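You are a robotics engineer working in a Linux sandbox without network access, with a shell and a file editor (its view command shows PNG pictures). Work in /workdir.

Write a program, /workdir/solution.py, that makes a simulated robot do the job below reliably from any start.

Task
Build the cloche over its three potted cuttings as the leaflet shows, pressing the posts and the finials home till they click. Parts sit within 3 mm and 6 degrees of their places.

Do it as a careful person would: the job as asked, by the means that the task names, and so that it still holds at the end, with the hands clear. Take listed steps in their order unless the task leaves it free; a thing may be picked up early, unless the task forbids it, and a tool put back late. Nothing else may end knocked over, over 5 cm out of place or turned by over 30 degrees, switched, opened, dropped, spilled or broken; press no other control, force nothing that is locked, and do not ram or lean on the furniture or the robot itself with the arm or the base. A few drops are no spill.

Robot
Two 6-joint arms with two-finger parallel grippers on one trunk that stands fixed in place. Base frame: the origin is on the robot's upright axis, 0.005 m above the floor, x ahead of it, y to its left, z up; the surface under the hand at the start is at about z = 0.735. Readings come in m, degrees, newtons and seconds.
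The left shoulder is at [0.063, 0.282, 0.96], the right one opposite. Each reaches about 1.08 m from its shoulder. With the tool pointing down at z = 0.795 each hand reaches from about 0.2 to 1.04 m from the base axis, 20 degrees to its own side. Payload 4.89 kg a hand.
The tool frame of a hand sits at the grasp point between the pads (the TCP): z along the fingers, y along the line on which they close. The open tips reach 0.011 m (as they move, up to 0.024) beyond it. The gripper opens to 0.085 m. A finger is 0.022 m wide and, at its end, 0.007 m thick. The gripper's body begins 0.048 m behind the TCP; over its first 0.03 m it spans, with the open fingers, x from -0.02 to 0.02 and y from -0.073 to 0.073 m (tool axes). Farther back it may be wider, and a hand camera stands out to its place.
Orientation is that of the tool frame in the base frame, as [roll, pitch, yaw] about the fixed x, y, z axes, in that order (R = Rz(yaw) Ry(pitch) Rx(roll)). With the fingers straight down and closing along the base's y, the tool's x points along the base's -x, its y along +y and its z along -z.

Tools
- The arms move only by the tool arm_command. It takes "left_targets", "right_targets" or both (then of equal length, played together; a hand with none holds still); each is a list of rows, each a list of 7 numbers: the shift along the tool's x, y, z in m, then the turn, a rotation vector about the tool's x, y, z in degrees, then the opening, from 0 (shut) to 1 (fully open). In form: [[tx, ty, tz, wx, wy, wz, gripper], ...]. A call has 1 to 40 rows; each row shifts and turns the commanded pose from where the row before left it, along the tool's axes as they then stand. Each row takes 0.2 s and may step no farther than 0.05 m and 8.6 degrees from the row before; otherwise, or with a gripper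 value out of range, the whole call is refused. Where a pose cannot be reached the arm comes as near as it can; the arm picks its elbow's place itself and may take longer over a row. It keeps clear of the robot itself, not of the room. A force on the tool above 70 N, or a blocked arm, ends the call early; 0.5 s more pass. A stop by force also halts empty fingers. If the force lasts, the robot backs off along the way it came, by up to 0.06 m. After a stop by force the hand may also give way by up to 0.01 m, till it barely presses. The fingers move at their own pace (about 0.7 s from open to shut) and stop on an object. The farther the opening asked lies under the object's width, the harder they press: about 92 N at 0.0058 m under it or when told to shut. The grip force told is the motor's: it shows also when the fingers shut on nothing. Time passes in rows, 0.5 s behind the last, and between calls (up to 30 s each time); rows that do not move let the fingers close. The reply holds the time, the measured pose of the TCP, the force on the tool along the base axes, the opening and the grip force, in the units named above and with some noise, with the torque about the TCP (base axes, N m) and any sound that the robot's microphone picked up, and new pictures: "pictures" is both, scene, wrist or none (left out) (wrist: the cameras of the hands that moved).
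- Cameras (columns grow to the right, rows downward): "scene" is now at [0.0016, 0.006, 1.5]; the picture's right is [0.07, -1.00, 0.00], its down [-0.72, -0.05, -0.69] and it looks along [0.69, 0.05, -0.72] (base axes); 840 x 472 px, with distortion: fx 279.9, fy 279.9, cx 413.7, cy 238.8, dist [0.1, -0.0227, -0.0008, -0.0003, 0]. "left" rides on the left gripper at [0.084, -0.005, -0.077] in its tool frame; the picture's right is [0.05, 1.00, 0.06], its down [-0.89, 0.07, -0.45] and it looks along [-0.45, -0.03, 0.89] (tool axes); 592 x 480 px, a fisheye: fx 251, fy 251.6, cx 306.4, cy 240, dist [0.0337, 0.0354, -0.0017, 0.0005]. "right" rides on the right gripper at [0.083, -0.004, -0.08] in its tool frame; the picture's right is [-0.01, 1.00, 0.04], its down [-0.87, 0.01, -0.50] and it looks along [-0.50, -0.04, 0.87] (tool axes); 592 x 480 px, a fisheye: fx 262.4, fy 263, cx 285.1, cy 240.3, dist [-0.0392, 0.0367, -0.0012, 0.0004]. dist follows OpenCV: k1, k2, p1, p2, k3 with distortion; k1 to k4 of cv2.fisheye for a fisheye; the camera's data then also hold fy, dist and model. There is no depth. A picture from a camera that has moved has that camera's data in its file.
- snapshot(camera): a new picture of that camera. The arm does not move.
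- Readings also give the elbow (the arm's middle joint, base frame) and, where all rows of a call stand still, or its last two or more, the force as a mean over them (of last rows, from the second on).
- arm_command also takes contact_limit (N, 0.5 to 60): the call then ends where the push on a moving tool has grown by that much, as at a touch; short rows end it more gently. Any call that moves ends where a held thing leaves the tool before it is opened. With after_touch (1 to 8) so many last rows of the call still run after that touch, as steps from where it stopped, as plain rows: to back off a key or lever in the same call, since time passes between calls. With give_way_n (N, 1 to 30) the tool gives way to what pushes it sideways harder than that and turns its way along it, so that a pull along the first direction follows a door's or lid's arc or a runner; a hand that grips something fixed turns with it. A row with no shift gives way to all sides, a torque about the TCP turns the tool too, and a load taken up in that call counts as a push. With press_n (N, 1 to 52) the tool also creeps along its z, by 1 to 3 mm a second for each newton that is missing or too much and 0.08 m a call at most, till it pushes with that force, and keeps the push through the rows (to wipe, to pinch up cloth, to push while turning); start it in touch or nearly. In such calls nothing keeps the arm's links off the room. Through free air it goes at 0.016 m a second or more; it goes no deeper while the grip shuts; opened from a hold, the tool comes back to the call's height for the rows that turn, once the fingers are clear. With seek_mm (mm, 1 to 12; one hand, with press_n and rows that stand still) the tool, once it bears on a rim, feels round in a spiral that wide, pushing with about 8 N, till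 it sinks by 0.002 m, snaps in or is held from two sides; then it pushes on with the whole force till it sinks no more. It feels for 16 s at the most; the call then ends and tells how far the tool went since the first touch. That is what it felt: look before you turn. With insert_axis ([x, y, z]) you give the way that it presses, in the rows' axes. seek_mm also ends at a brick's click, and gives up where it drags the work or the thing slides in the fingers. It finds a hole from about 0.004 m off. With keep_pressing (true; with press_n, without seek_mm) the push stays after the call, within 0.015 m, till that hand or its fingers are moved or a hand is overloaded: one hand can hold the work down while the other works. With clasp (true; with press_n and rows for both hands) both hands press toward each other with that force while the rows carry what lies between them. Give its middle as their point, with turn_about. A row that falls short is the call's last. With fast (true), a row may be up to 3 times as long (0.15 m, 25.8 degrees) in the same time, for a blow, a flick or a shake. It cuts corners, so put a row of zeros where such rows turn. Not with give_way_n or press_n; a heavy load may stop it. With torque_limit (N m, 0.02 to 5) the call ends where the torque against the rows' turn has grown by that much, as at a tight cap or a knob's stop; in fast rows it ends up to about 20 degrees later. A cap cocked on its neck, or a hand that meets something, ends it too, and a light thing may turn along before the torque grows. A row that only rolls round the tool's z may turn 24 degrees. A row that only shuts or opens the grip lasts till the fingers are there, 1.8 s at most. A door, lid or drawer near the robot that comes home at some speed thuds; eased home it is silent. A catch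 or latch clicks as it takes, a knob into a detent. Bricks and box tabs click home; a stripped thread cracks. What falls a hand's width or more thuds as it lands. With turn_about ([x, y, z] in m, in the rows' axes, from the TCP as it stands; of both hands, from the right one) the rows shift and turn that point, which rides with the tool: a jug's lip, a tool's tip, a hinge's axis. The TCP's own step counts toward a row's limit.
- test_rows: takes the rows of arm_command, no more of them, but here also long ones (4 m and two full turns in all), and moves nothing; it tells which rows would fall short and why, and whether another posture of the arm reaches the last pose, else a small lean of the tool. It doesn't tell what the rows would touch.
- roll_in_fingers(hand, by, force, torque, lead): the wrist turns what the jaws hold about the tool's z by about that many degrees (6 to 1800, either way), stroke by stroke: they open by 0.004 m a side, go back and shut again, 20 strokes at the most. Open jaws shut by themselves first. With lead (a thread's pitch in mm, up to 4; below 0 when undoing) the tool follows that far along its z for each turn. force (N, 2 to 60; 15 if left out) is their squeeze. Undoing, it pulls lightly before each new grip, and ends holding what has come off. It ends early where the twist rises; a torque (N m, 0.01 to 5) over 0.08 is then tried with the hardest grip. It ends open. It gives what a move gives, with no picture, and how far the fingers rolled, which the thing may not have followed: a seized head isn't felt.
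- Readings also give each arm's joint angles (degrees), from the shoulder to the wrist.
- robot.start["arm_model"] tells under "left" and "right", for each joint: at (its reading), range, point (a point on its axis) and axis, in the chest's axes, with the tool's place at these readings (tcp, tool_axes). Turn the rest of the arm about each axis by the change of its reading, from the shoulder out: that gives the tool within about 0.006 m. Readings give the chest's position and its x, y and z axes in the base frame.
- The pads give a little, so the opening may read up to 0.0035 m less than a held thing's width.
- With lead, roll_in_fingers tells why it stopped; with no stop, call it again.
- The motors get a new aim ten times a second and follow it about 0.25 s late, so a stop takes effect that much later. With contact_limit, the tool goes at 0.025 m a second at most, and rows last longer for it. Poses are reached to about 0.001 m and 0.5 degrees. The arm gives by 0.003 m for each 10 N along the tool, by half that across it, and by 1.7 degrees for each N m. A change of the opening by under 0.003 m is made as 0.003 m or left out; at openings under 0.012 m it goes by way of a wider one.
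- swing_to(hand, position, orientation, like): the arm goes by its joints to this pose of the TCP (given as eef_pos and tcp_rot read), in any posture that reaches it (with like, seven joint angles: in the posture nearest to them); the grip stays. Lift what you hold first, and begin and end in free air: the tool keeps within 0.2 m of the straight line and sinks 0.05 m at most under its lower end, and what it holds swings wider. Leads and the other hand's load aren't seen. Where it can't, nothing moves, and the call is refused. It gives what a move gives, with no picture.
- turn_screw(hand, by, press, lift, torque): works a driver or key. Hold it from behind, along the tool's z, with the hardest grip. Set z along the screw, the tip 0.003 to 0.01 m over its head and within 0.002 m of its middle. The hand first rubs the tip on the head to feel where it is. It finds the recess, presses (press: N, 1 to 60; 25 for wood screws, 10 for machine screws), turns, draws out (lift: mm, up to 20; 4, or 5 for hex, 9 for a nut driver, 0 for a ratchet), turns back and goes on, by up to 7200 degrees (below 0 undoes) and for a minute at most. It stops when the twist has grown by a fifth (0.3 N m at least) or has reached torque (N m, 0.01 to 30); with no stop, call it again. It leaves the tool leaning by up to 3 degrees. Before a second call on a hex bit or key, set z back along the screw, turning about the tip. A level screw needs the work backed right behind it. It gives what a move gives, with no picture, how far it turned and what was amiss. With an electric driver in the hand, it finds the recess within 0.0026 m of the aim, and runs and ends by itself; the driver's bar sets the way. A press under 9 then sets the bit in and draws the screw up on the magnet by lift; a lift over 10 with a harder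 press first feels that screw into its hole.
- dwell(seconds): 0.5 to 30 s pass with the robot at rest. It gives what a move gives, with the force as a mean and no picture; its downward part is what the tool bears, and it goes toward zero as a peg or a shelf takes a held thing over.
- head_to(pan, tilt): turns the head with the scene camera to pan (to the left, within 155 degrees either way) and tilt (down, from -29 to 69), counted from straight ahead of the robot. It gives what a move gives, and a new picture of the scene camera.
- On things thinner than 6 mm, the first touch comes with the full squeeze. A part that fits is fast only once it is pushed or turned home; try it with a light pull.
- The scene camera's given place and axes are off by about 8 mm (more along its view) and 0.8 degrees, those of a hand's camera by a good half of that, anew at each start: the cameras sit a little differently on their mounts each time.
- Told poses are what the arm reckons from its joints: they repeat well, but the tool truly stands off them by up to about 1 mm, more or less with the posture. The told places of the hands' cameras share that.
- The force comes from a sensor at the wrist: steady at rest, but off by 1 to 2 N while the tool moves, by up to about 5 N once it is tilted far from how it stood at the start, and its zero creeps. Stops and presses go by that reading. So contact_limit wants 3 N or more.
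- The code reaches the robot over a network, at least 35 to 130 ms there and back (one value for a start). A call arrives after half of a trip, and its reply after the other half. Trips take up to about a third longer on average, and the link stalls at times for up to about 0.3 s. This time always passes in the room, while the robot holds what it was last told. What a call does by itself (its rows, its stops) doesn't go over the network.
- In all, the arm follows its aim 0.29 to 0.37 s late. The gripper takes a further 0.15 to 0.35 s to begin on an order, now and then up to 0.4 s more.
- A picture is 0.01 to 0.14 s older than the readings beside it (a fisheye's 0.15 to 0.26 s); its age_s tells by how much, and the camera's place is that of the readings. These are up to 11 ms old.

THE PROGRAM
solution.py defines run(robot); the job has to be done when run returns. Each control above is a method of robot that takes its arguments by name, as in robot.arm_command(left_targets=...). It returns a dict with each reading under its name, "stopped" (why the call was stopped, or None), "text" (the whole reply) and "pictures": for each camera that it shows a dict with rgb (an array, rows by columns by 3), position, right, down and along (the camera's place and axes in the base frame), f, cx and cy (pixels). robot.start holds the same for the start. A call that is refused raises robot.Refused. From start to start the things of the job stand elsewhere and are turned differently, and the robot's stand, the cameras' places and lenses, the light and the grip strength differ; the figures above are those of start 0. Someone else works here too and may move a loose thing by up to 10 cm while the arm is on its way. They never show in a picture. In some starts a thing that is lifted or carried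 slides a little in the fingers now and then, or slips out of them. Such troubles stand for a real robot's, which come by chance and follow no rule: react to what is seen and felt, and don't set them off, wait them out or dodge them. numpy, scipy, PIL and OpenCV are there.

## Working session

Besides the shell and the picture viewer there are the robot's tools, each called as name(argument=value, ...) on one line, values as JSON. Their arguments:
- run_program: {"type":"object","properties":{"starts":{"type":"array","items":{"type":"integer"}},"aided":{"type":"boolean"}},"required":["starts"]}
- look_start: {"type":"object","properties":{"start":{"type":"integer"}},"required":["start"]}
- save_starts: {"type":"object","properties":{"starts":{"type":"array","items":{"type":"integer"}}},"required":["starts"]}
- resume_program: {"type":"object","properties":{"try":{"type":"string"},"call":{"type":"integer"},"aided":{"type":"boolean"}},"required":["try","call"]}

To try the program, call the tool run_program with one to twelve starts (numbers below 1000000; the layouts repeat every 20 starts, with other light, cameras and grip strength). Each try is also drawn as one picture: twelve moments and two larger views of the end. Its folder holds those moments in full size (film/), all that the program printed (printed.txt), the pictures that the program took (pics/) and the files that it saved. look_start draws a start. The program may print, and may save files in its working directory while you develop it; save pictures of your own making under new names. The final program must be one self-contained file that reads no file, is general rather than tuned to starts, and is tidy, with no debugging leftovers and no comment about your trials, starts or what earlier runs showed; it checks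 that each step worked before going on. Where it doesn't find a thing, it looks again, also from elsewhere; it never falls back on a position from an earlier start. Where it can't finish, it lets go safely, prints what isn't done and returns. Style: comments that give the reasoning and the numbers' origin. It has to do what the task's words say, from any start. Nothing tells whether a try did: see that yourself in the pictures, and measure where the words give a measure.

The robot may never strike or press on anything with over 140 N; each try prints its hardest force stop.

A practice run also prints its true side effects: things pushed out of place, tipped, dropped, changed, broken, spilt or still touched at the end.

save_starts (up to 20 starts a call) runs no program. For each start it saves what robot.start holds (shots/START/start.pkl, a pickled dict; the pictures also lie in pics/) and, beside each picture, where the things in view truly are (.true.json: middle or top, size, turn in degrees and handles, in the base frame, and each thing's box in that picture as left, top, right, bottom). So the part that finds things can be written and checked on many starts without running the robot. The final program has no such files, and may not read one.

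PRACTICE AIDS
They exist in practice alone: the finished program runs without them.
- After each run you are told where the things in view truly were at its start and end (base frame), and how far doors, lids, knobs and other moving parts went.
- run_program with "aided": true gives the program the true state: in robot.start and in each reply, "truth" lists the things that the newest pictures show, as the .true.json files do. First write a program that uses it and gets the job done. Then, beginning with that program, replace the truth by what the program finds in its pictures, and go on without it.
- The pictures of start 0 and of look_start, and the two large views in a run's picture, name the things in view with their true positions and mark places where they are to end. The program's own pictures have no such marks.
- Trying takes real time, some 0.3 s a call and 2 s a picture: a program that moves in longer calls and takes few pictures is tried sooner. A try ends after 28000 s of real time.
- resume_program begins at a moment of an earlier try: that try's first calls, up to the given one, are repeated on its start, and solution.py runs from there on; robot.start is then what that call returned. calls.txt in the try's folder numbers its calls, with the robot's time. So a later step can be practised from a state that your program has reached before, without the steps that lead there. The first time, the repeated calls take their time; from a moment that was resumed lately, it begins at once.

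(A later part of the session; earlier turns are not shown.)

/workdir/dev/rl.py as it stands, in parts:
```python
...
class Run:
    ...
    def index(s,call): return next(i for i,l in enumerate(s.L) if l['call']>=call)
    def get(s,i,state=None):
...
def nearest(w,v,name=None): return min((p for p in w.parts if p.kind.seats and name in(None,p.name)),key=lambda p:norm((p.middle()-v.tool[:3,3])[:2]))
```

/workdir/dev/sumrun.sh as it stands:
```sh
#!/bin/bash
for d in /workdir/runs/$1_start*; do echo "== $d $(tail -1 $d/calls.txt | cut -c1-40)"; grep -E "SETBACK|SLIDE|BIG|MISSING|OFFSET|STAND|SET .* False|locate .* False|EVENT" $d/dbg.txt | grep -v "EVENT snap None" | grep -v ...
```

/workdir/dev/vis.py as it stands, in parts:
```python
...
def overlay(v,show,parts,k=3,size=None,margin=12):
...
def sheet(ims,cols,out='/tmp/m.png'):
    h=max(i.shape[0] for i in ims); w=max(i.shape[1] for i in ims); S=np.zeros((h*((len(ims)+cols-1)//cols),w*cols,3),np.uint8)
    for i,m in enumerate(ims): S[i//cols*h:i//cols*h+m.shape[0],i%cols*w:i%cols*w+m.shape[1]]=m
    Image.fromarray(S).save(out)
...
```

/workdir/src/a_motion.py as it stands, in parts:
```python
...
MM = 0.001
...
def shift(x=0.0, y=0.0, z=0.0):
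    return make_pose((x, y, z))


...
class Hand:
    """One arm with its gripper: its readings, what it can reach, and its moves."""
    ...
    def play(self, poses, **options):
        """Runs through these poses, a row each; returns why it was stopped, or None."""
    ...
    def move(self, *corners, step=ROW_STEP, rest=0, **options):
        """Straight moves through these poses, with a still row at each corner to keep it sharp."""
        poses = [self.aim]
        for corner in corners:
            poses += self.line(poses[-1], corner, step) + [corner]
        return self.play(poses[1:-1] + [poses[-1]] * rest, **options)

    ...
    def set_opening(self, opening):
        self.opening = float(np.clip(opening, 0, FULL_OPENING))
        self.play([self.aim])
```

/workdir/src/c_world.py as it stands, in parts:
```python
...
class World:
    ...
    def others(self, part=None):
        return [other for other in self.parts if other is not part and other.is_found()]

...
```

```bash
cd /workdir && dev/sumrun.sh 015 | cut -c1-150
```

```text
== /workdir/runs/015_start22 768 1345.6 s arm_command
  43 stock pot [524.8 163.6 732.8] 0.54 err [2.2 3.4 0.2] yaw 39.0 tilt 0 BIG
  43 stock finial MISSING
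  43 stock post [510.3 239.  739.8] 0.58 err [2.7 3.  0.2] yaw 0.4 tilt 0 BIG
  43 stock short pane [663.5 284.2 740.7] 0.57 err [ 3.5 -0.2  0.3] yaw -0.5 tilt 0 BIG
  43 stock post [506.8 337.8 739.8] 0.63 err [3.2 1.2 0.2] yaw -1.1 tilt 0 BIG
  43 stock post [501.2 388.4 739.8] 0.54 err [ 7.8 -1.4  0.2] yaw 39.2 tilt 0 BIG
  60 stock base [687.7  72.6 732.8] 0.51 err [2.3 2.4 0.2] yaw -0.7 tilt 0 BIG
  60 stock pot [514.   86.  732.8] 0.54 err [3.  5.  0.2] yaw -38.0 tilt 0 BIG
  60 stock pot [523.5 162.8 732.8] 0.52 err [3.5 4.2 0.2] yaw 39.0 tilt 0 BIG
  60 stock post [514.7 236.1 739.8] 0.57 err [-1.7  5.9  0.2] yaw -2.3 tilt 0 BIG
  60 stock short pane [665.7 280.9 740.7] 0.61 err [1.3 3.1 0.3] yaw -0.3 tilt 0 BIG
  60 stock post [509.6 333.  739.8] 0.55 err [0.4 6.  0.2] yaw -1.4 tilt 0 BIG
  60 stock long pane [731.5 304.3 740.7] 0.53 err [1.5 2.7 0.3] yaw -0.3 tilt 0 BIG
  60 stock post [507.4 383.1 739.8] 0.55 err [1.6 3.9 0.2] yaw 1.9 tilt 0 BIG
  70 SLIDE pot 0.65 [ 1.  -0.8 -0.1] err [0.8 0.5 0.6] yaw -38.7 tilt 0
 108 SLIDE pot 0.63 [ 0.1 -1.2  0.2] err [ 1.6 -0.1  0.4] yaw 39.4 tilt 0
 128 SLIDE post 0.77 [-0.6 -0.2 -0.4] err [-0.   0.5  0.5] yaw 0.6 tilt 0
 389 SLIDE finial 0.67 [-0.3  0.8 -1.9] err [-0.7 -0.3  2.6] yaw -0.2 tilt 0
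 414 SLIDE finial 0.62 [-0.1  0.4  4.6] err [-0.1 -0.8  3.2] yaw 0.3 tilt 0 BIG
 414 locate base True 0.6 moved [ 0.4 -1.2] err [-0.1  3.8  0.2] yaw -0.5 tilt 0 BIG
 420 held finial 0.57 [-0. -0.  0.] err [ 0.3 -0.7  3.3] yaw 0.3 tilt 0 BIG
 436 SETBACK the finial does not go home
 465 stock pot [672.3 120.4 740.4] 0.4 err [2.7 1.6 0.6] yaw 39.4 tilt 0 BIG
 465 stock finial MISSING
 477 SLIDE finial 0.62 [1.2 0.7 5. ] err [-0.5  0.1 -4.1] yaw -0.0 tilt 0 BIG
 494 held finial 0.58 [-0. -0.  0.] err [-0.8 -0.3 -5.2] yaw -0.8 tilt 1 BIG
 503 SETBACK the finial does not come down on the table
 532 stock finial [ 597.9 -234.7  732.8] 0.46 err [0.1 3.7 0.2] yaw 29.0 tilt 0 BIG
 541 locate base True 0.57 moved [-0.1 -2.7] err [-0.1  4.5  0.2] yaw -0.7 tilt 0 BIG
 562 SLIDE finial 0.72 [-0.4  1.   3.6] err [-0.1  0.5  2.1] yaw 24.4 tilt 0
 562 locate base True 0.59 moved [-0.3  0.6] err [0.2 4.  0.2] yaw -0.7 tilt 0 BIG
 582 SETBACK the finial does not go home
 611 stock pot [673.  119.4 740.4] 0.09 err [2.  2.6 0.6] yaw 39.5 tilt 0 BIG
 611 stock post [605.7 133.7 742.4] 0.4 err [0.3 3.3 0.6] yaw 0.5 tilt 0 BIG
 611 stock short pane [660.  154.  757.8] 0.0 err [-0.   3.   1.2] yaw -0.5 tilt 0 BIG
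 611 stock post [714.4 174.4 742.4] 0.26 err [1.6 2.6 0.6] yaw 0.5 tilt 0 BIG
 620 SLIDE finial 0.75 [-0.2  0.5 -1.5] err [-1.   0.2  1.5] yaw 24.5 tilt 0
 620 locate base True 0.61 moved [ 0.  -1.9] err [0.4 4.3 0.2] yaw -0.4 tilt 0 BIG
 643 held finial 0.3 [0. 0. 0.] err [-0.8  0.   6.4] yaw 23.5 tilt 0 BIG
 643 locate base True 0.57 moved [-0.4 -0.5] err [0.8 4.8 0.2] yaw -0.7 tilt 0 BIG
 662 SETBACK the finial does not go home
 691 stock base [688.6  73.1 732.8] 0.51 err [2.4 1.9 0.2] yaw -0.6 tilt 0 BIG
 691 stock frame [688.6  73.1 863.6] 0.3 err [2.4 0.9 2.4] yaw -0.6 tilt 0 BIG
 691 stock pot [671.  120.  740.4] 0.17 err [4.  2.  0.6] yaw 39.4 tilt 0 BIG
 691 stock finial [ 602.6 -236.9  732.8] 0.42 err [-2.6  1.9  0.2] yaw 25.0 tilt 0 BIG
 691 stock post [603.7 134.2 742.4] 0.5 err [2.3 2.8 0.6] yaw 0.4 tilt 0 BIG
 691 stock short pane [658.  154.6 757.8] 0.0 err [3.  2.4 1.2] yaw -0.6 tilt 0 BIG
 691 stock post [712.3 175.  742.4] 0.42 err [3.7 2.  0.6] yaw 0.4 tilt 0 BIG
 700 SLIDE finial 0.78 [-0.3  0.7 -2.2] err [-0.4  0.1  2.6] yaw 25.2 tilt 0
 700 locate base True 0.59 moved [ 1.1 -3.3] err [1.3 5.1 0.2] yaw -0.6 tilt 0 BIG
 722 locate base True 0.6 moved [0.5 0.3] err [0.8 4.8 0.2] yaw -0.7 tilt 0 BIG
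 722 SET finial True 0.51 err [-0.5  2.1  2.2] yaw 23.3 tilt 0 BIG
 747 locate base True 0.63 moved [1.3 1.8] err [-0.4  3.   0.2] yaw -0.8 tilt 0 BIG
 765 locate base True 0.65 moved [0. 0.] err [-0.5  3.   0.2] yaw -0.7 tilt 0 BIG
wiggles: 5 bears: 7 snaps: 6
The cloche is built.
== /workdir/runs/015_start23 513 958.0 s arm_command
  43 stock finial [1081.9  584.4  742.6] 0.51 err [-645.6 -779.2    1.4] yaw -20.8 tilt 90 BIG
 210 SLIDE short pane 0.75 [-0.1 -0.  -6.7] err [0.2 0.7 1. ] yaw 0.1 tilt 0
 302 SETBACK the fingers met something on their way to the frame
 322 stock finial [1082.5  581.5  742.6] 0.55 err [-646.7 -776.4    1.4] yaw -22.7 tilt 90 BIG
 411 SETBACK no hand can take the finial to its place
 430 stock finial [1083.7  572.4  742.6] 0.59 err [-378.3 -519.2  208.4] yaw -1.4 tilt 0 BIG
 430 SETBACK no hand can take the finial to its place
 450 stock finial [1078.9  569.3  742.6] 0.47 err [-388.  -529.4  208.4] yaw 7.9 tilt 0 BIG
 450 SETBACK no hand can take the finial to its place
 470 stock finial [1083.9  584.2  742.6] 0.5 err [-377.1 -531.1  208.4] yaw 3.9 tilt 0 BIG
 470 SETBACK no hand can take the finial to its place
 490 stock finial [1084.1  585.7  742.6] 0.55 err [-377.8 -532.6  208.4] yaw 2.2 tilt 0 BIG
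 490 SETBACK no hand can take the finial to its place
 510 stock finial [1099.5  576.8  742.6] 0.51 err [-378.4 -538.1  208.4] yaw -1.8 tilt 0 BIG
 510 stock long pane [644.2 114.6 760.2] 0.0 err [-1.2 -2.6  0.8] yaw 0.2 tilt 0 BIG
 510 SETBACK no hand can take the finial to its place
wiggles: 0 bears: 0 snaps: 5
Not built in: finial.
== /workdir/runs/015_start24 501 895.3 s arm_command
  52 SLIDE pot 0.64 [0.1 0.  0.4] err [ 0.8 -0.5  0.1] yaw -29.4 tilt 0
  91 SLIDE pot 0.55 [-2.6 -1.2 -1. ] err [-0.7 -0.   0.8] yaw 43.6 tilt 1
 125 OFFSET [-90. -40.] [  0.   0. -12.]
 358 EVENT thud stopped in row 25 (right hand): the held thing left the tool; the commanded pose is now the measured one
 358 SETBACK the right arm was stopped: stopped in row 25 (right hand): the held thing left the tool; the commanded pose is now the measured one
 380 stock finial [ 832.3 -322.5  739.8] 0.61 err [-13.4   4.6   0.2] yaw 27.4 tilt 90 BIG
 380 SETBACK no hand can take the finial to its place
 400 stock finial [ 830.9 -313.   739.8] 0.54 err [-8.5  1.7  0.2] yaw -2.1 tilt 90 BIG
 400 SETBACK no hand can take the finial to its place
wiggles: 0 bears: 0 snaps: 6
The cloche is built.
== /workdir/runs/015_start25 464 840.9 s arm_command
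  43 stock finial [445.5 672.9 745. ] 0.7 err [ 228.6 -794.     1. ] yaw 30.7 tilt 90 BIG
  43 stock finial [445.5 672.9 745. ] 0.7 err [ 228.6 -794.     1. ] yaw 30.7 tilt 90 BIG
  63 SET pot True 0.44 err [2.6 1.7 1. ] yaw 4.5 tilt 0 BIG
 110 SLIDE post 0.61 [-1.3 -0.1 -0.2] err [0.3 2.3 1.3] yaw 0.3 tilt 0
 157 SLIDE post 0.79 [-0.8 -0.1 -1.1] err [-0.   1.4  2.1] yaw -0.5 tilt 0
 157 locate base True 0.71 moved [-1.1 -1. ] err [2.8 1.6 0.7] yaw 0.8 tilt 0 BIG
 209 SLIDE short pane 0.66 [-0.   0.4 -5.2] err [1.5 1.  6.2] yaw 0.2 tilt 0 BIG
 252 SLIDE long pane 0.72 [-1.6 -0.1  1.6] err [ 1.9  1.4 -1.5] yaw 0.4 tilt 0
 276 SLIDE long pane 0.65 [ 0.8  0.  10.3] err [ 0.6  1.5 -9.1] yaw -0.3 tilt 0 BIG
 282 held long pane 0.63 [0. 0. 0.] err [ 0.1  1.4 -9.9] yaw -0.3 tilt 1 BIG
 299 SLIDE long pane 0.67 [1.  0.1 3.2] err [  0.3   1.6 -13. ] yaw -0.5 tilt 1 BIG
 362 locate finial True 0.49 moved [-26.9  18.6] err [ 235.7 -799.2    1. ] yaw 15.7 tilt 90 BIG
 362 SETBACK no hand can take the finial to its place
 381 stock frame [651.3 128.4 868.9] 0.42 err [-0.3  2.6  2.1] yaw -0.2 tilt 0 BIG
 381 stock finial [441.7 674.1 745. ] 0.57 err [ 230.4 -803.6    1. ] yaw -26.1 tilt 90 BIG
 381 stock finial [445.4 671.1 745. ] 0.71 err [ 228.7 -792.4    1. ] yaw 31.2 tilt 90 BIG
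 381 SETBACK no hand can take the finial to its place
 401 stock frame [650.8 128.7 868.9] 0.48 err [0.2 2.3 2.1] yaw -0.1 tilt 0 BIG
 401 stock finial [1112.7 -573.5  745. ] 0.67 err [-540.5  216.     1. ] yaw 1.6 tilt 90 BIG
 401 SETBACK no hand can take the finial to its place
 421 stock frame [650.8 128.7 868.9] 0.51 err [0.2 2.3 2.1] yaw -0.2 tilt 0 BIG
 421 stock finial [1112.7 -575.7  745. ] 0.53 err [-541.1  217.4    1. ] yaw 5.5 tilt 90 BIG
 421 SETBACK no hand can take the finial to its place
 441 stock finial [1108.5 -542.4  745. ] 0.84 err [-537.1  201.1    1. ] yaw 27.0 tilt 90 BIG
 441 SETBACK no hand can take the finial to its place
 461 stock frame [650.8 128.7 868.9] 0.5 err [0.2 2.3 2.1] yaw -0.1 tilt 0 BIG
 461 stock finial [1092.5 -556.5  745. ] 0.5 err [-540.7  193.2    1. ] yaw 0.1 tilt 90 BIG
 461 SETBACK no hand can take the finial to its place
wiggles: 4 bears: 5 snaps: 4
Not built in: finial, finial.
== /workdir/runs/015_start26 443 790.3 s arm_command
  71 SLIDE pot 0.62 [ 0.3 -0.2  0.8] err [ 0.3  1.8 -1. ] yaw -43.3 tilt 0
  91 SLIDE pot 0.62 [ 0.  -0.1 -0.5] err [-1.   0.8 -0. ] yaw -23.0 tilt 0
 140 SLIDE post 0.76 [-0.9 -0.2  0.3] err [-0.5  0.2 -0.8] yaw -0.2 tilt 0
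 287 SLIDE long pane 0.58 [-0.2  0.9 -7.2] err [1.1 0.2 7. ] yaw -0.3 tilt 0 BIG
wiggles: 0 bears: 0 snaps: 6
The cloche is built.
== /workdir/runs/015_start27 399 800.7 s arm_command
  43 stock finial [ 587.1 -491.4  741.7] 0.76 err [-1.4  2.5  1.3] yaw 0.8 tilt 90 BIG
  71 EVENT None stopped in row 2 (left hand): the held thing left the tool; the commanded pose is now the measured one
  71 SETBACK the left arm was stopped: stopped in row 2 (left hand): the held thing left the tool; the commanded pose is now the measured one
  79 held pot 0.43 [ 0. -0.  0.] err [-0.   0.5 -3.3] yaw 9.8 tilt 0 BIG
 116 EVENT None stopped in row 3 (left hand): the held thing left the tool; the commanded pose is now the measured one
 116 SETBACK the left arm was stopped: stopped in row 3 (left hand): the held thing left the tool; the commanded pose is now the measured one
 122 SLIDE pot 0.57 [-1.9 -0.5 -5.7] err [-2.1 -0.5 -4.1] yaw 12.1 tilt 0 BIG
 151 stock pot [799.   97.2 734. ] 0.5 err [-1.  -3.2  1. ] yaw 35.0 tilt 0 BIG
 157 EVENT None stopped in row 1 (left hand): the held thing left the tool; the commanded pose is now the measured one
 159 EVENT None stopped in row 3 (left hand): the held thing left the tool; the commanded pose is now the measured one
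 159 SETBACK the left arm was stopped: stopped in row 3 (left hand): the held thing left the tool; the commanded pose is now the measured one
 165 SLIDE pot 0.54 [ 0.3  0.1 -0.9] err [-4.2  0.3 -9.2] yaw 15.0 tilt 0 BIG
 182 held pot 0.46 [-0. -0.  0.] err [-3.7  0.4 -8.9] yaw 15.1 tilt 0 BIG
 209 stock pot MISSING
 219 SLIDE pot 0.62 [-0.9  0.8  5. ] err [ 0.5 -1.3 -4. ] yaw 15.3 tilt 0 BIG
 228 held pot 0.53 [ 0.  0. -0.] err [ 0.4 -0.9 -3.7] yaw 15.2 tilt 0 BIG
 238 SETBACK the pot is not to be seen
 257 stock finial [ 487.5 -508.8  741.7] 0.72 err [-0.   2.8  1.3] yaw 0.4 tilt 90 BIG
 265 EVENT None stopped in row 3 (left hand): the held thing left the tool; the commanded pose is now the measured one
 265 SETBACK the left arm was stopped: stopped in row 3 (left hand): the held thing left the tool; the commanded pose is now the measured one
 271 held pot 0.04 [-0. -0.  0.] err [-1.9  1.5 -8.4] yaw 36.1 tilt 0 BIG
 288 held pot 0.04 [ 0. -0.  0.] err [-1.7  1.  -8.3] yaw 36.0 tilt 0 BIG
 318 locate pot False 0.16 moved [0. 0.] err [-0.7 -2.7  1. ] yaw 36.0 tilt 0
 318 SETBACK the pot is not where it was
 337 stock roof [ 737.3 -340.   734. ] 0.59 err [-4.3 -1.   1. ] yaw 0.5 tilt 0 BIG
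 337 stock pot MISSING
 337 stock pot [ 652.9 -127.8  741.8] 0.53 err [0.1 2.8 1.2] yaw 24.3 tilt 0 BIG
 337 stock finial [ 490.7 -507.9  741.7] 0.55 err [-2.5  1.4  1.3] yaw 3.7 tilt 90 BIG
 337 SETBACK the pot is not to be seen
 363 EVENT None stopped in row 1 (left hand): the held thing left the tool; the commanded pose is now the measured one
 365 EVENT None stopped in row 1 (left hand): the held thing left the tool; the commanded pose is now the measured one
 365 SETBACK the left arm was stopped: stopped in row 1 (left hand): the held thing left the tool; the commanded pose is now the measured one
 396 locate pot False 0.24 moved [0. 0.] err [-0.4 -0.6  1. ] yaw 35.0 tilt 0
 396 SETBACK the pot is not where it was
wiggles: 15 bears: 18 snaps: 0
Not built in: pot, post, post, post, post, short pane, short pane, long pane, long pane, frame, roof, finial, finial.
== /workdir/runs/015_start28 447 825.3 s arm_command
  53 SLIDE pot 0.57 [ 0.7 -1.5  4.2] err [ 0.  -0.6 -4.2] yaw -16.4 tilt 2 BIG
  61 held pot 0.38 [ 0.  0. -0.] err [ 0.1 -0.6 -4.1] yaw -16.4 tilt 1 BIG
 159 SLIDE post 0.72 [-0.7  0.1 -1.2] err [-0.8  0.6  0. ] yaw 0.0 tilt 0
 205 SLIDE post 0.63 [0.  0.6 0.9] err [-0.3  0.7 -0.5] yaw 0.4 tilt 0
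 431 SLIDE finial 0.77 [-0.1 -1.3 -0.8] err [-0.   0.7  0.9] yaw -1.9 tilt 0
wiggles: 2 bears: 2 snaps: 6
The cloche is built.
== /workdir/runs/015_start30 477 896.5 s arm_command
 128 OFFSET [-60.  20.] [0. 0. 0.]
 195 SLIDE post 0.66 [-0.3 -0.   1.5] err [ 0.1 -0.2 -1.1] yaw 0.5 tilt 0
 297 SLIDE long pane 0.81 [ 0.4 -3.   0.6] err [-0.5  0.9 -0.7] yaw -0.5 tilt 0
 303 held long pane 0.72 [ 0.  0. -0.] err [-0.4  1.  -3.1] yaw -0.5 tilt 2 BIG
 411 locate finial False 0.02 moved [0. 0.] err [144.8 -65.3   0.6] yaw -13.9 tilt 90 BIG
 411 SETBACK the finial is not where it was
wiggles: 4 bears: 6 snaps: 6
The cloche is built.
```

```bash
cd /workdir && grep -v "stock \(post\|short\|long\|pane\|frame\|roof\|finial\|base\)" runs/015_start27/dbg.txt | cut -c1-140 | grep -v "as much as" | head -80
```

```text
  43 measure True 103.21 734.01 [ 5.2 -1.8  7.   0.1  0.1 -0.1] [-0.7 -0.4 -3.9 -0.2 -0.2 -0.3]
  43 stock pot [621.5 104.4 734. ] 0.7 err [ 0.5 -0.4  1. ] yaw 10.0 tilt 0
  43 stock pot [798.8  94.9 734. ] 0.58 err [-0.8 -0.9  1. ] yaw 35.0 tilt 0
  43 stock pot [487. -82. 734.] 0.57 err [-0.  1.  1.] yaw 24.0 tilt 0
  45 locate pot True 0.61 moved [1.2 0.8] err [-1.2  0.2  1. ] yaw 24.0 tilt 0
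  49 grip pot left 40.3 5.7 [-0.  -0.2 -0. ] [-0.3 -0.   0. ] posture 0.57 -0 -38 lean 0
  52 held pot 0.42 [0. 0. 0.] err [1.4 0.9 0.5] yaw 24.2 tilt 0
  52 locate base True 0.53 moved [0.1 0.6] err [-0.1  0.3  1. ] yaw 0.4 tilt 0
  61 touch pot -0.34
  64 locate base True 0.59 moved [-0.3  0.3] err [ 0.2 -0.   1. ] yaw 0.3 tilt 0
  64 SET pot True 0.35 err [0.4 1.3 1.2] yaw 24.3 tilt 0
  66 locate pot True 0.54 moved [ 0.1 -0.9] err [0.4 0.4 1. ] yaw 10.0 tilt 0
  70 grip pot left 40.7 67.9 [ 0.   0.6 -0. ] [0.2 0.1 0. ] posture 0.55 0 147 lean 0
  71 EVENT None stopped in row 2 (left hand): the held thing left the tool; the commanded pose is now the measured one
  71 SETBACK the left arm was stopped: stopped in row 2 (left hand): the held thing left the tool; the commanded pose is now the measured on
  78 touch pot 4.3
  79 held pot 0.43 [ 0. -0.  0.] err [-0.   0.5 -3.3] yaw 9.8 tilt 0 BIG
  80   bear 4.3 [-0.7  0.4  5. ] -0.01
  81   wiggle 0.8 4.3 [-0.8 -0.9  4.8] -0.02
  83 touch pot 4.4
  84   bear 4.4 [-1.   0.4  4.8] -0.01
  85   wiggle 1.3 4.4 [-1.1 -0.7  4.6] 0.01
  87 touch pot 4.3
 108 stock pot [621.1 104.9 734. ] 0.65 err [ 0.9 -0.9  1. ] yaw 10.0 tilt 0
 108 stock pot [798.7  94.7 734. ] 0.57 err [-0.7 -0.7  1. ] yaw 35.0 tilt 0
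 108 stock pot [ 652.8 -127.1  741.8] 0.64 err [0.2 2.1 1.2] yaw 24.3 tilt 0
 111 locate pot True 0.57 moved [ 0.3 -0.8] err [ 0.6 -0.1  1. ] yaw 10.0 tilt 0
 115 grip pot left 40.7 23.4 [-0.   0.3 -0. ] [ 0.3  0.1 -0. ] posture 0.55 -0 148 lean 0
 116 EVENT None stopped in row 3 (left hand): the held thing left the tool; the commanded pose is now the measured one
 116 SETBACK the left arm was stopped: stopped in row 3 (left hand): the held thing left the tool; the commanded pose is now the measured on
 121 touch pot 10.7
 122 SLIDE pot 0.57 [-1.9 -0.5 -5.7] err [-2.1 -0.5 -4.1] yaw 12.1 tilt 0 BIG
 123   bear 5.04 [-0.8  0.1  3.8] 0.02
 124   wiggle 0.8 4.94 [-0.4 -0.5  4. ] 0.03
 126 touch pot 4.83
 127   bear 4.83 [-0.9  0.3  4.1] 0.02
 128   wiggle 1.3 4.93 [-0.7 -0.4  3.7] 0.01
 130 touch pot 5.03
 151 stock pot [617.1 106.  734. ] 0.52 err [0.9 0.  1. ] yaw 13.0 tilt 0
 151 stock pot [799.   97.2 734. ] 0.5 err [-1.  -3.2  1. ] yaw 35.0 tilt 0 BIG
 151 stock pot [ 652.2 -126.3  741.8] 0.55 err [0.8 1.3 1.2] yaw 24.2 tilt 0
 154 locate pot True 0.56 moved [ 0.9 -0.5] err [-0.   0.5  1. ] yaw 13.0 tilt 0
 157 EVENT None stopped in row 1 (left hand): the held thing left the tool; the commanded pose is now the measured one
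 158 grip pot left 41.0 18.2 [ 0.   1.1 -0. ] [0.2 0.  0. ] posture 0.55 0 148 lean 0
 159 EVENT None stopped in row 3 (left hand): the held thing left the tool; the commanded pose is now the measured one
 159 SETBACK the left arm was stopped: stopped in row 3 (left hand): the held thing left the tool; the commanded pose is now the measured on
 164 touch pot 11.11
 165 SLIDE pot 0.54 [ 0.3  0.1 -0.9] err [-4.2  0.3 -9.2] yaw 15.0 tilt 0 BIG
 166   bear 10.2 [-0.9  0.1  4.2] 0.01
 167   wiggle 0.8 9.7 [-0.6 -0.2  4.2] 0.0
 169 touch pot 10.0
 170   bear 10.0 [-0.9  0.2  4.5] 0.02
 171   wiggle 1.3 10.0 [-0.7 -0.2  4.6] 0.02
 173 touch pot 9.8
 174   bear 9.8 [-0.9  0.3  4.3] 0.01
 175   wiggle 1.8 10.0 [-1.  -0.7  4.3] 0.01
 177 touch pot 9.7
 178   bear 9.7 [-1.   0.2  4.2] 0.0
 179   wiggle 2.4 9.9 [-1.2 -0.7  4.4] 0.0
 181 touch pot 9.9
 182 held pot 0.46 [-0. -0.  0.] err [-3.7  0.4 -8.9] yaw 15.1 tilt 0 BIG
 183   bear 9.9 [-1.3  0.7  4.6] 0.01
 184   wiggle 3.0 9.7 [-0.7 -0.9  4.3] 0.01
 186 touch pot 9.7
 187   bear 9.7 [-1.4  0.3  4.4] 0.01
 209 stock pot [614.9 106.2 734. ] 0.51 err [ 0.1 -0.2  1. ] yaw 15.0 tilt 0
 209 stock pot MISSING
 209 stock pot [ 652.9 -127.2  741.8] 0.58 err [0.1 2.2 1.2] yaw 24.3 tilt 0
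 212 locate pot True 0.6 moved [-0.1 -0.2] err [ 0.2 -0.1  1. ] yaw 15.0 tilt 0
 216 grip pot left 41.0 23.7 [-0.   0.4 -0. ] [-0.2 -0.1 -0. ] posture 0.55 -0 148 lean 0
 219 SLIDE pot 0.62 [-0.9  0.8  5. ] err [ 0.5 -1.3 -4. ] yaw 15.3 tilt 0 BIG
 219 locate base True 0.6 moved [-0.4 -0.2] err [0.2 1.1 1. ] yaw 0.2 tilt 0
 227 touch pot 4.93
 228 held pot 0.53 [ 0.  0. -0.] err [ 0.4 -0.9 -3.7] yaw 15.2 tilt 0 BIG
 229   bear 4.93 [-3.4  1.3  4.6] -0.02
 231 touch pot 5.03
 232   bear 4.93 [-0.6 -0.1  4.1] 0.01
 233   wiggle 0.8 5.13 [-2.7  1.2  4.7] -0.02
 235 touch pot 4.93
 238 locate base True 0.61 moved [0.4 0.1] err [-0.2  1.   1. ] yaw 0.2 tilt 0
```

```bash
cd /workdir && grep -h measure runs/015*/dbg.txt; awk '$1>=345 && $1<=440' runs/015_start22/dbg.txt | grep -v "as much as" | cut -c1-140; sed -n 66,74p runs/015_start27/calls.txt | cut -c1-300
```

```text
  43 measure True 101.27 732.77 [-0.2 -3.   4.1 -0.   0.7 -1.1] [ 1.2  0.2  8.6 -0.3  0.3 -0.6]
  43 measure True 102.23 734.98 [ 0.7  4.4 11.3  0.2 -0.   0.3] [ 3.8  0.  -3.6 -0.1  0.2  0.2]
  43 measure True 99.27 732.1 [ 2.  -3.5 -6.8 -0.3  0.1 -0.1] [ 1.2 -1.4  3.2  0.1 -0.1  0.2]
 358 EVENT thud stopped in row 25 (right hand): the held thing left the tool; the commanded pose is now the measured one
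 358 SETBACK the right arm was stopped: stopped in row 25 (right hand): the held thing left the tool; the commanded pose is now the measured one
  43 measure True 101.81 737.32 [-1.9 -3.2  1.5 -0.3  0.4  0.1] [-0.9  3.7 -6.  -0.1 -0.4  0.5]
  43 measure True 97.77 742.02 [-1.6 -2.6  4.9  0.1  0.4 -0.1] [-1.3 -0.4  9.9  0.1  0.2 -0. ]
  43 measure True 103.21 734.01 [ 5.2 -1.8  7.   0.1  0.1 -0.1] [-0.7 -0.4 -3.9 -0.2 -0.2 -0.3]
  71 EVENT None stopped in row 2 (left hand): the held thing left the tool; the commanded pose is now the measured one
  71 SETBACK the left arm was stopped: stopped in row 2 (left hand): the held thing left the tool; the commanded pose is now the measured one
 116 EVENT None stopped in row 3 (left hand): the held thing left the tool; the commanded pose is now the measured one
 116 SETBACK the left arm was stopped: stopped in row 3 (left hand): the held thing left the tool; the commanded pose is now the measured one
 157 EVENT None stopped in row 1 (left hand): the held thing left the tool; the commanded pose is now the measured one
 159 EVENT None stopped in row 3 (left hand): the held thing left the tool; the commanded pose is now the measured one
 159 SETBACK the left arm was stopped: stopped in row 3 (left hand): the held thing left the tool; the commanded pose is now the measured one
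 265 EVENT None stopped in row 3 (left hand): the held thing left the tool; the commanded pose is now the measured one
 265 SETBACK the left arm was stopped: stopped in row 3 (left hand): the held thing left the tool; the commanded pose is now the measured one
 363 EVENT None stopped in row 1 (left hand): the held thing left the tool; the commanded pose is now the measured one
 365 EVENT None stopped in row 1 (left hand): the held thing left the tool; the commanded pose is now the measured one
 365 SETBACK the left arm was stopped: stopped in row 1 (left hand): the held thing left the tool; the commanded pose is now the measured one
  43 measure True 101.4 749.21 [-0.8  1.8 -6.4 -0.2  0.2 -0.2] [-1.1  5.  -5.5 -0.4  0.6 -0.8]
  43 measure True 103.28 730.79 [ 2.3  3.8 -1.4 -0.1  0.2  0.1] [ 2.1 -0.3  9.8 -0.3  0.2 -0.6]
 345 locate base True 0.7 moved [ 0.6 -0.3] err [-0.3  1.5  0.2] yaw -0.6 tilt 0
 347 locate roof True 0.7 moved [ 0.8 -0.8] err [0.4 1.1 1.2] yaw -0.4 tilt 0
 351 grip roof right 11.6 29.2 [-0.1  0.2 -0. ] [ 0.2 -0.   0.5] posture 0.74 -0 -75 lean 0
 354 held roof 0.55 [0. 0. 0.] err [-0.2  1.6  0.4] yaw -0.6 tilt 0
 361 touch roof 1.06
 364 locate base True 0.71 moved [ 0.2 -0.1] err [-0.5  1.7  0.2] yaw -0.7 tilt 0
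 364 SET roof True 0.71 err [-0.5  1.7  1.1] yaw -0.7 tilt 0
 364 finial cost 11.49
 366 locate finial True 0.82 moved [ 2.5 -0.3] err [0.3 0.3 0.6] yaw -1.1 tilt 90
 370 grip finial right 15.6 28.5 [ 0.   0.1 -0. ] [ 0.1 -0.   0.1] posture 0.70 -22 -136 lean 30
 377 touch finial 0.46
 382 locate finial True 0.64 moved [-0.4  2.2] err [0.4 0.8 0.2] yaw -0.0 tilt 0
 386 grip finial right 15.6 28.5 [ 0.  -0.3 -0. ] [ 0.1 -0.1 -0. ] posture 0.49 0 21 lean 0
 389 SLIDE finial 0.67 [-0.3  0.8 -1.9] err [-0.7 -0.3  2.6] yaw -0.2 tilt 0
 389 locate base True 0.6 moved [-0.7 -0.9] err [0.2 2.6 0.2] yaw -0.6 tilt 0
 400 touch finial 0.43
 400   push [-0.2  0.9  0.9] 961.0 []
 401   push [-1.   0.6  7. ] 960.9 []
 402   push [-1.5  0.2 12.8] 960.9 []
 403   push [-1.  -0.2 19.7] 960.8 []
 404   push [-1.9 -1.  25.3] 960.7 []
 405   push [-3.7 -1.1 28.3] 958.1 []
 406   push [-0.3  1.1 30.7] 956.0 []
 407   push [-2.9  0.5 37.4] 955.9 []
 408   push [-1.3  0.6 43.1] 955.9 []
 409   push [-2.3 -2.2 50.1] 955.7 []
 410   push [-2.5 -0.2 54.3] 955.7 []
 411   push [-0.5  0.1 56.1] 955.6 []
 414 SLIDE finial 0.62 [-0.1  0.4  4.6] err [-0.1 -0.8  3.2] yaw 0.3 tilt 0 BIG
 414 locate base True 0.6 moved [ 0.4 -1.2] err [-0.1  3.8  0.2] yaw -0.5 tilt 0 BIG
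 419 touch finial 6.0
 420 held finial 0.57 [-0. -0.  0.] err [ 0.3 -0.7  3.3] yaw 0.3 tilt 0 BIG
 421   bear 5.4 [0.4 3.8 3.1] 0.02
 425 touch finial -0.2
 425   push [0.  0.2 1.3] 955.8 []
 426   push [-1.  -0.5  7.5] 955.7 []
 427   push [-2.  -1.  13.3] 955.7 []
 428   push [-3.2 -1.6 20.5] 955.6 []
 429   push [-0.8  0.5 25.8] 955.6 []
 430   push [-1.3  0.5 33.1] 955.6 []
 431   push [-2.6 -2.2 38.6] 955.5 []
 432   push [-0.4  0.  46.2] 955.5 []
 433   push [-0.8 -0.3 51.9] 955.5 []
 434   push [-1.3 -0.6 55.6] 955.4 []
 435   push [-1.6 -0.8 57.5] 955.4 []
 436 SETBACK the finial does not go home
66 149.2 s snapshot
67 151.1 s arm_command
68 154.4 s arm_command
69 155.8 s arm_command
70 155.9 s snapshot
71 156.9 s arm_command
72 158.3 s arm_command
73 159.9 s arm_command
74 162.3 s arm_command
```

```bash
cd /workdir && cat dev/vis.py dev/t_stock.py dev/t_dir.py dev/t_cal.py
```

```text
import pickle, glob, time, types, sys
from PIL import Image
exec(open('/workdir/src/a_motion.py').read()+open('/workdir/src/b_model.py').read()+open('/workdir/src/c_vision.py').read()+open('/workdir/src/c_find.py').read())
np.set_printoptions(precision=2, suppress=True, linewidth=200)
NAMES = {'cloche base': 'base', 'potted coleus cutting': 'pot', 'short acrylic pane': 'short pane', 'long acrylic pane': 'long pane', 'cloche top frame': 'frame', 'cloche roof': 'roof', 'grooved post': 'post', 'brass finial': 'finial'}
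RUNS={s:f'/workdir/runs/{12 if s<4 else 13:03d}_start{s}' for s in range(12)}
def load(s, tags=None):
    d=RUNS.get(s,s); L=pickle.load(open(d+'/log.pkl','rb')); P=sorted(glob.glob(d+'/pics/*.png'))[3:]
    H={k:types.SimpleNamespace(side=k,mount=np.zeros(6)) for k in ('left','right')}
    V=[]
    for l,p in zip(L,P):
        if tags and l['tag'] not in tags: continue
        h=H[l['side']]; h.pose=l['tool']; h.width=l['width']
        v=View(dict(l['pic'],rgb=np.array(Image.open(p).convert('RGB'))),h); v.log=l; v.file=p; v.tag=l['tag']
        v.name=None if l['part'] is None else l['parts'][l['part']][0]; V.append(v)
    return V,list(H.values())
def parts_of(v,kit,dz=0): return [Part(kit[n],shift(z=dz)@p) for n,p,_ in v.log['parts']]
def overlay(v,show,parts,k=3,size=None,margin=12):
    O=[Outline(v,p,parts,4) for p in show]; O=[o for o in O if len(o.points)]
    if not O: return np.zeros((size or 10,size or 10,3),np.uint8)
    px=np.vstack([o.pixels for o in O]); lo=px.min(0)-margin; hi=px.max(0)+margin
    if size: k=size/(hi-lo).max(); c=(lo+hi)/2; lo=c-size/k/2; wh=(size,size)
    else: wh=tuple(((hi-lo)*k).astype(int))
    im=cv2.warpAffine(v.rgb,np.array([[k,0,-lo[0]*k],[0,k,-lo[1]*k]]),wh,flags=cv2.INTER_CUBIC); im=(im*min(2,230/np.percentile(im,97))).clip(0,255).astype(np.uint8)
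    for o in O:
        pl,tr=o.match(np.zeros(len(o.points)),.7)
        for p,t in zip(o.pixels,tr): cv2.circle(im,tuple(np.rint((p-lo)*k*16).astype(int)),22,(0,255,0) if t>.4 else (255,0,0),-1,cv2.LINE_AA,4)
    return im
def sheet(ims,cols,out='/tmp/m.png'):
    h=max(i.shape[0] for i in ims); w=max(i.shape[1] for i in ims); S=np.zeros((h*((len(ims)+cols-1)//cols),w*cols,3),np.uint8)
    for i,m in enumerate(ims): S[i//cols*h:i//cols*h+m.shape[0],i%cols*w:i%cols*w+m.shape[1]]=m
    Image.fromarray(S).save(out)
def loadcal(s,tags=None):
    V,H=load(s,tags); sc,bp,H[0].mount,H[1].mount=pickle.load(open('/tmp/cal.pkl','rb'))[s]
    return V,make_kit(sc),bp[2,3]-V[0].log['parts'][0][1][2,3]
from vis import *
exec(open('/workdir/src/c_world.py').read())
_fit=fit; Q=[]
def fit(p,*a,**k):
    q=_fit(p,*a,**k); Q.append((p.name,q,p.pose)); return q
for s in range(int(sys.argv[1]),12,2):
    V,H=load(s,('survey','cal')); S=[v for v in V if v.tag=='survey']; C=[v for v in V if v.tag=='cal']; t0=time.time()
    w=World(None,H); w.base.put(Plan(S,w.table,1).candidates(w.base,[w.base])[0]); w.measure(C); Q.clear(); w.take_stock(S)
    T=parts_of(V[0],w.kit); o=[]
    def err(n,P):
        c=apply(P,[0,0,.014]); t=min((t for t in T if t.name==n),key=lambda t:norm(apply(t.pose,[0,0,.014])-c)); ax=2 if n=='finial' else 0; m={'post':90}.get(n,180)
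        return norm((apply(t.pose,[0,0,.014])-c)[:2])*1e3, 0 if n=='pot' else abs((bearing(P[:3,ax])-bearing(t.pose[:3,ax])+m/2)%m-m/2)
    for n in w.kit:
        E=np.array([err(n,p.pose) if p.is_found() else (999,0) for p in w.parts if p.name==n]).max(0)
        good=[agreement(p,sorted(S,key=lambda v:distance(v.tool,p.pose))[:4],w.others()) for p in w.parts if p.name==n]
        bad=[q for m,q,P in Q if m==n and max(err(n,P))>10]
        o.append('%s %.0f,%.0f %.2f/%.2f'%(n[:2]+n[-2:],*E,min(good),max(bad+[0])))
    print(s,'dz %.1f'%((w.table-T[0].pose[2,3])*1e3),*o,'%.0fs'%(time.time()-t0),sep='|',flush=True)
from rl import *
import collections
A=collections.defaultdict(list)
for d in sys.argv[1:]:
    r=Run(d)
    for i,l in enumerate(r.L):
        if l['tag']=='pick':
            w,v=r.get(i); p=nearest(w,v)
            if p.name=='finial' and not p.is_upright():
                P=p.pose; m=shift(*p.middle()); R=[]
                for yaw in range(0,360,30): p.put(m@turn(z=yaw)@inv(m)@P); R.append((fit(p,[v],w.others(),(14,14,0,0,0,16)),p.pose[:3,2]))
                q,z=max(R,key=lambda r:r[0]); print(d,v.call,'%.2f %.2f'%(q,max(a for a,b in R if b@z<.9)),'flip' if z@P[:3,2]<0 else '')
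        if l['tag']=='install':
            w,v=r.get(i); w0,v0=r.get(i-1); k=next(k for k,p in enumerate(w0.parts) if p.carrier in w0.hands); p=w.parts[k]; w.locate(w.base,[v]); L=p.local
            q=fit(p,[v],w.others(),(2.5,2.5,2.5,0,0,0)); p.local=shift(z=.012)@L; q1=fit(p,[v],w.others(),(2.5,2.5,2.5,0,0,0))
            g=Part(p.kind,L,w0.base); w0.locate(w0.base,[v0]); A[p.name].append((q,q1,fit(g,[v0],w0.others()+[g],(2.5,2.5,2.5,0,0,0))))
for n,a in A.items(): print(n,*np.percentile(a,[0,50,100],axis=0).T)
from vis import *
C={}
for s in range(12):
    V,H=load(s,('survey','cal')); kit=make_kit(1.0); P=parts_of(V[0],kit); b=P[0]; T=b.pose
    tb=next(t for t in V[4].log['truth'] if t['name']=='cloche base')
    b.put(shift(.003,-.003,.735-T[2,3])@T@turn(z=2)); t0=time.time()
    sc,q=calibrate(b,V,H)
    print(s,'scale %.4f true %.4f'%(sc,(tb['size'][0]+tb['size'][1])/.347),'q %.2f'%q,(b.pose-T)[:3,3]*1e3,H[0].mount,H[1].mount,'%.1fs'%(time.time()-t0))
    C[s]=sc,b.pose,H[0].mount,H[1].mount
pickle.dump(C,open('/tmp/cal.pkl','wb'))
```

```bash
cd /workdir && for d in runs/014* runs/015*; do echo "$d grip $(grep -m1 'grip post' $d/dbg.txt | awk '{print $6}') pots $(grep 'grip pot' $d/dbg.txt | awk '{printf "%s/%s ",$5,$6}') scale $(grep -m1 measure $d/dbg.txt | awk '{print $4}') snaps: $(grep -B2 "push.*snap" $d/dbg.txt | grep "push.*\[\]" | sed 's/.*push \[\([^]]*\)\].*/\1/' | awk '{printf "%s ",$3}')"; done; awk '$1>=700 && $1<=770' runs/015_start22/dbg.txt | grep -v "as much as" | cut -c1-100; grep -c . runs/013_start4/printed.txt; grep -h -o "grip[^|]*" runs/013_start*/printed.txt | head -5
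```

```text
runs/014_start0 grip 91.4 pots 38.7/15.4 38.7/16.1 38.7/22.2  scale 97.19 snaps: 22. 27.1 37.2 20. 4.9 7.7 
runs/014_start1 grip 54.0 pots 38.9/16.1 38.9/15.5 38.4/16.3  scale 97.61 snaps: 17.2 28.5 19.9 21.7 20.5 18.2 
runs/014_start19 grip 67.6 pots 39.5/17.0 40.5/17.5 41.2/25.2  scale 99.29 snaps: 14.2 12.7 13.1 15.3 5.7 7.1 
runs/014_start9 grip 52.1 pots 39.5/17.2 39.5/18.1 40.0/16.9  scale 99.28 snaps: 26.7 25.2 19.8 19.7 12.6 13.9 
runs/015_start22 grip 28.1 pots 40.8/18.5 40.4/18.6 41.2/18.8  scale 101.27 snaps: 22.9 33.6 31.5 29.3 35.5 18.7 
runs/015_start23 grip 23.1 pots 40.4/17.8 40.4/17.3 41.6/17.6  scale 102.23 snaps: 6.6 6.5 6.3 7.1 6.5 
runs/015_start24 grip 81.4 pots 39.5/12.9 40.3/18.2 39.5/11.9  scale 99.27 snaps: 18.9 13. 12.9 12.1 14.5 5.6 
runs/015_start25 grip 84.7 pots 40.9/12.0 40.3/21.1 40.9/12.0  scale 101.81 snaps: 6.5 17.7 14.6 19.2 
runs/015_start26 grip 43.6 pots 38.7/16.6 38.7/17.0 39.3/16.9  scale 97.77 snaps: 38.4 28.3 33.1 36.8 14.2 19.1 
runs/015_start27 grip  pots 40.3/5.7 40.7/67.9 40.7/23.4 41.0/18.2 41.0/23.7 40.7/78.5 40.7/8.4  scale 103.21 snaps: 
runs/015_start28 grip 43.0 pots 40.3/20.6 40.3/19.9 40.3/20.4  scale 101.4 snaps: 6.8 6.9 5.7 6.2 13.4 6. 
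runs/015_start30 grip 81.1 pots 40.8/19.3 41.2/18.9 40.8/21.6  scale 103.28 snaps: 20.9 13.6 13.5 5.2 7.4 12.7 
 700 SLIDE finial 0.78 [-0.3  0.7 -2.2] err [-0.4  0.1  2.6] yaw 25.2 tilt 0
 700 locate base True 0.59 moved [ 1.1 -3.3] err [1.3 5.1 0.2] yaw -0.6 tilt 0 BIG
 711 touch finial 0.25
 711   push [0.3 1.3 1.5] 960.0 []
 712   push [-0.3  2.5  6.5] 959.9 []
 713   push [-1.3 -0.  13.8] 959.9 []
 714   push [-1.7  0.  20.1] 959.8 []
 715   push [-1.1 -0.9 26.3] 959.7 []
 716   push [-1.1  0.6 30.2] 957.2 []
 717   push [-2.4 -1.8 35.5] 957.2 []
 718 EVENT snap None
 718   push [-1.5 -0.2 39.5] 955.9 ['snap']
 722 locate base True 0.6 moved [0.5 0.3] err [0.8 4.8 0.2] yaw -0.7 tilt 0 BIG
 722 SET finial True 0.51 err [-0.5  2.1  2.2] yaw 23.3 tilt 0 BIG
 722 finial cost 10.09
 724 locate finial True 0.79 moved [-2.  -0.9] err [-0.2  0.7  0.6] yaw -0.7 tilt 90
 728 grip finial right 15.2 28.8 [ 0.  -0.5 -0. ] [-0.1 -0.  -0.1] posture 0.50 30 96 lean 30
 735 touch finial 0.16
 740 locate finial True 0.63 moved [-0.5  1.4] err [0.5 0.6 0.2] yaw -9.0 tilt 0
 744 grip finial right 15.2 28.6 [ 0.  -0.5 -0. ] [-0.  0. -0.] posture 0.49 -0 21 lean 0
 747 held finial 0.47 [-0. -0.  0.] err [-1.1  1.   0.7] yaw -9.7 tilt 0
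 747 locate base True 0.63 moved [1.3 1.8] err [-0.4  3.   0.2] yaw -0.8 tilt 0 BIG
 757 touch finial 2.43
 757   push [-0.1 -0.4  2. ] 961.5 []
 758   push [-0.4 -0.7  6.6] 961.4 []
 759   push [ 0.8 -0.8 13.2] 961.3 []
 760   push [-1.  -1.3 18.7] 961.2 []
 761 EVENT snap None
 761   push [ 0.3 -0.6 24.1] 960.0 ['snap']
 765 locate base True 0.65 moved [0. 0.] err [-0.5  3.   0.2] yaw -0.7 tilt 0 BIG
 765 SET finial True 0.57 err [-0.1  0.8  2.2] yaw -9.7 tilt 0
72
grip pot left 40.9 [  0.52  -0.1  -77.93] 0.1
grip pot right 40.9 [  0.53  -0.11 -33.96] 0.224
grip pot left 41.6 [ 0.56 -0.09 22.93] 0.1
grip post left 19.5 [ 0.46  0.3  89.95] 0.361
grip post right 19.5 [  0.73   0.07 -70.15] 0.2
```

```bash
cd /workdir/dev && export OMP_NUM_THREADS=1 && cat > t_x.py <<'EOF'
from rl import *
ims=[]
r=Run('015_start27')
for c in (66,70,79,115,122,158):
    w,v=r.get(r.index(c)); p=nearest(w,v,'pot'); ims.append(overlay(v,[p],w.others(),size=330,margin=40))
r=Run('015_start22')
for c in (366,382,386):
    w,v=r.get(r.index(c),r.index(c)); p=nearest(w,v,'finial'); ims.append(overlay(v,[p],w.others(),size=330,margin=14))
sheet(ims,3)
EOF
python t_x.py
```

```text
(no output)
```

View /tmp/m.png

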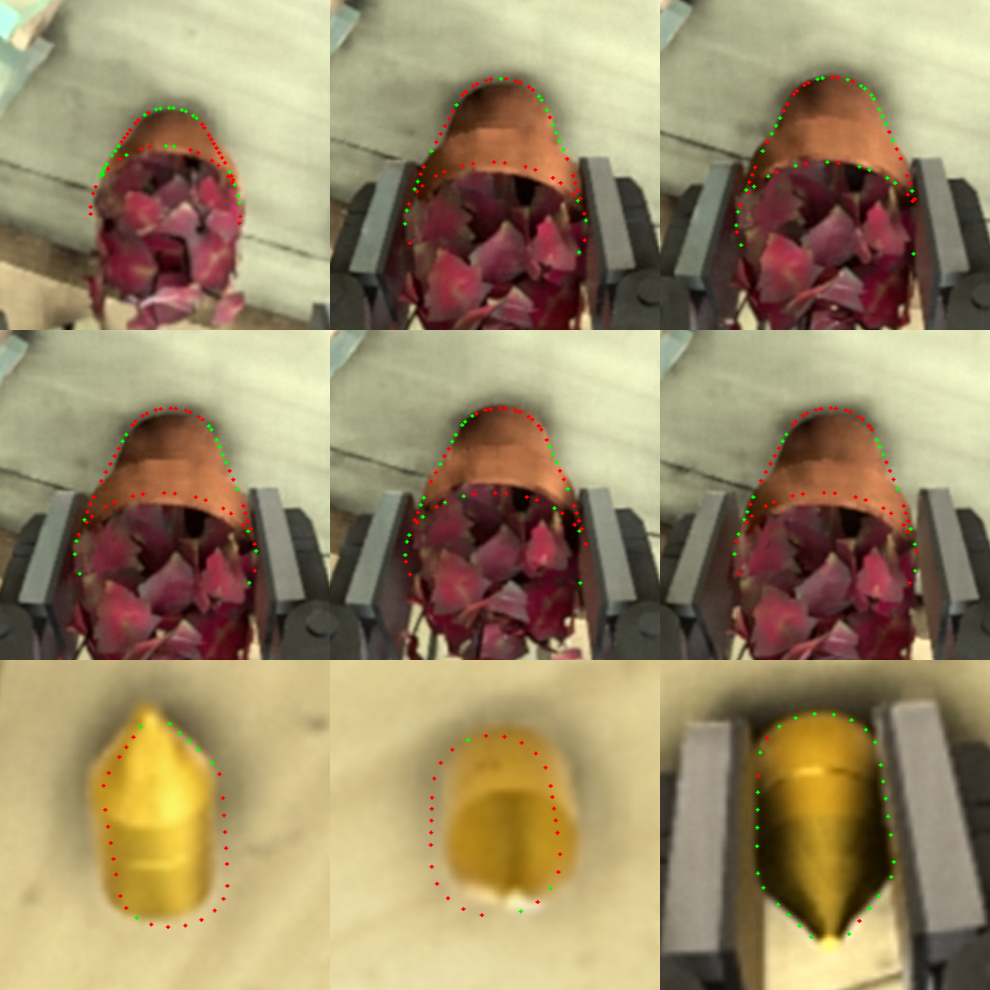

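```bash
cd /workdir && cat src/a_motion.py > solution.py && cat >> solution.py <<'EOF'

def run(robot):
    h=Hand(robot,'left')
    for ask in (39,38.5,38,37.5,37,36,35,0):
        h.set_opening(0.056)
        h.set_opening(ask*MM); o=[(round(h.width/MM,1),h.squeeze)]
        for i in range(4):
            s=h.play([h.aim]); o.append((round(h.width/MM,1),h.squeeze,s and s[:50]))
        a=h.aim
        s=h.move(shift(z=0.01)@a); o.append(('up',round(h.width/MM,1),h.squeeze,s and s[:60]))
        h.move(a,contact_limit=4)
        h.set_opening(0.056); h.move(a)
        print(ask,o)
EOF
```

```text
(no output)
```

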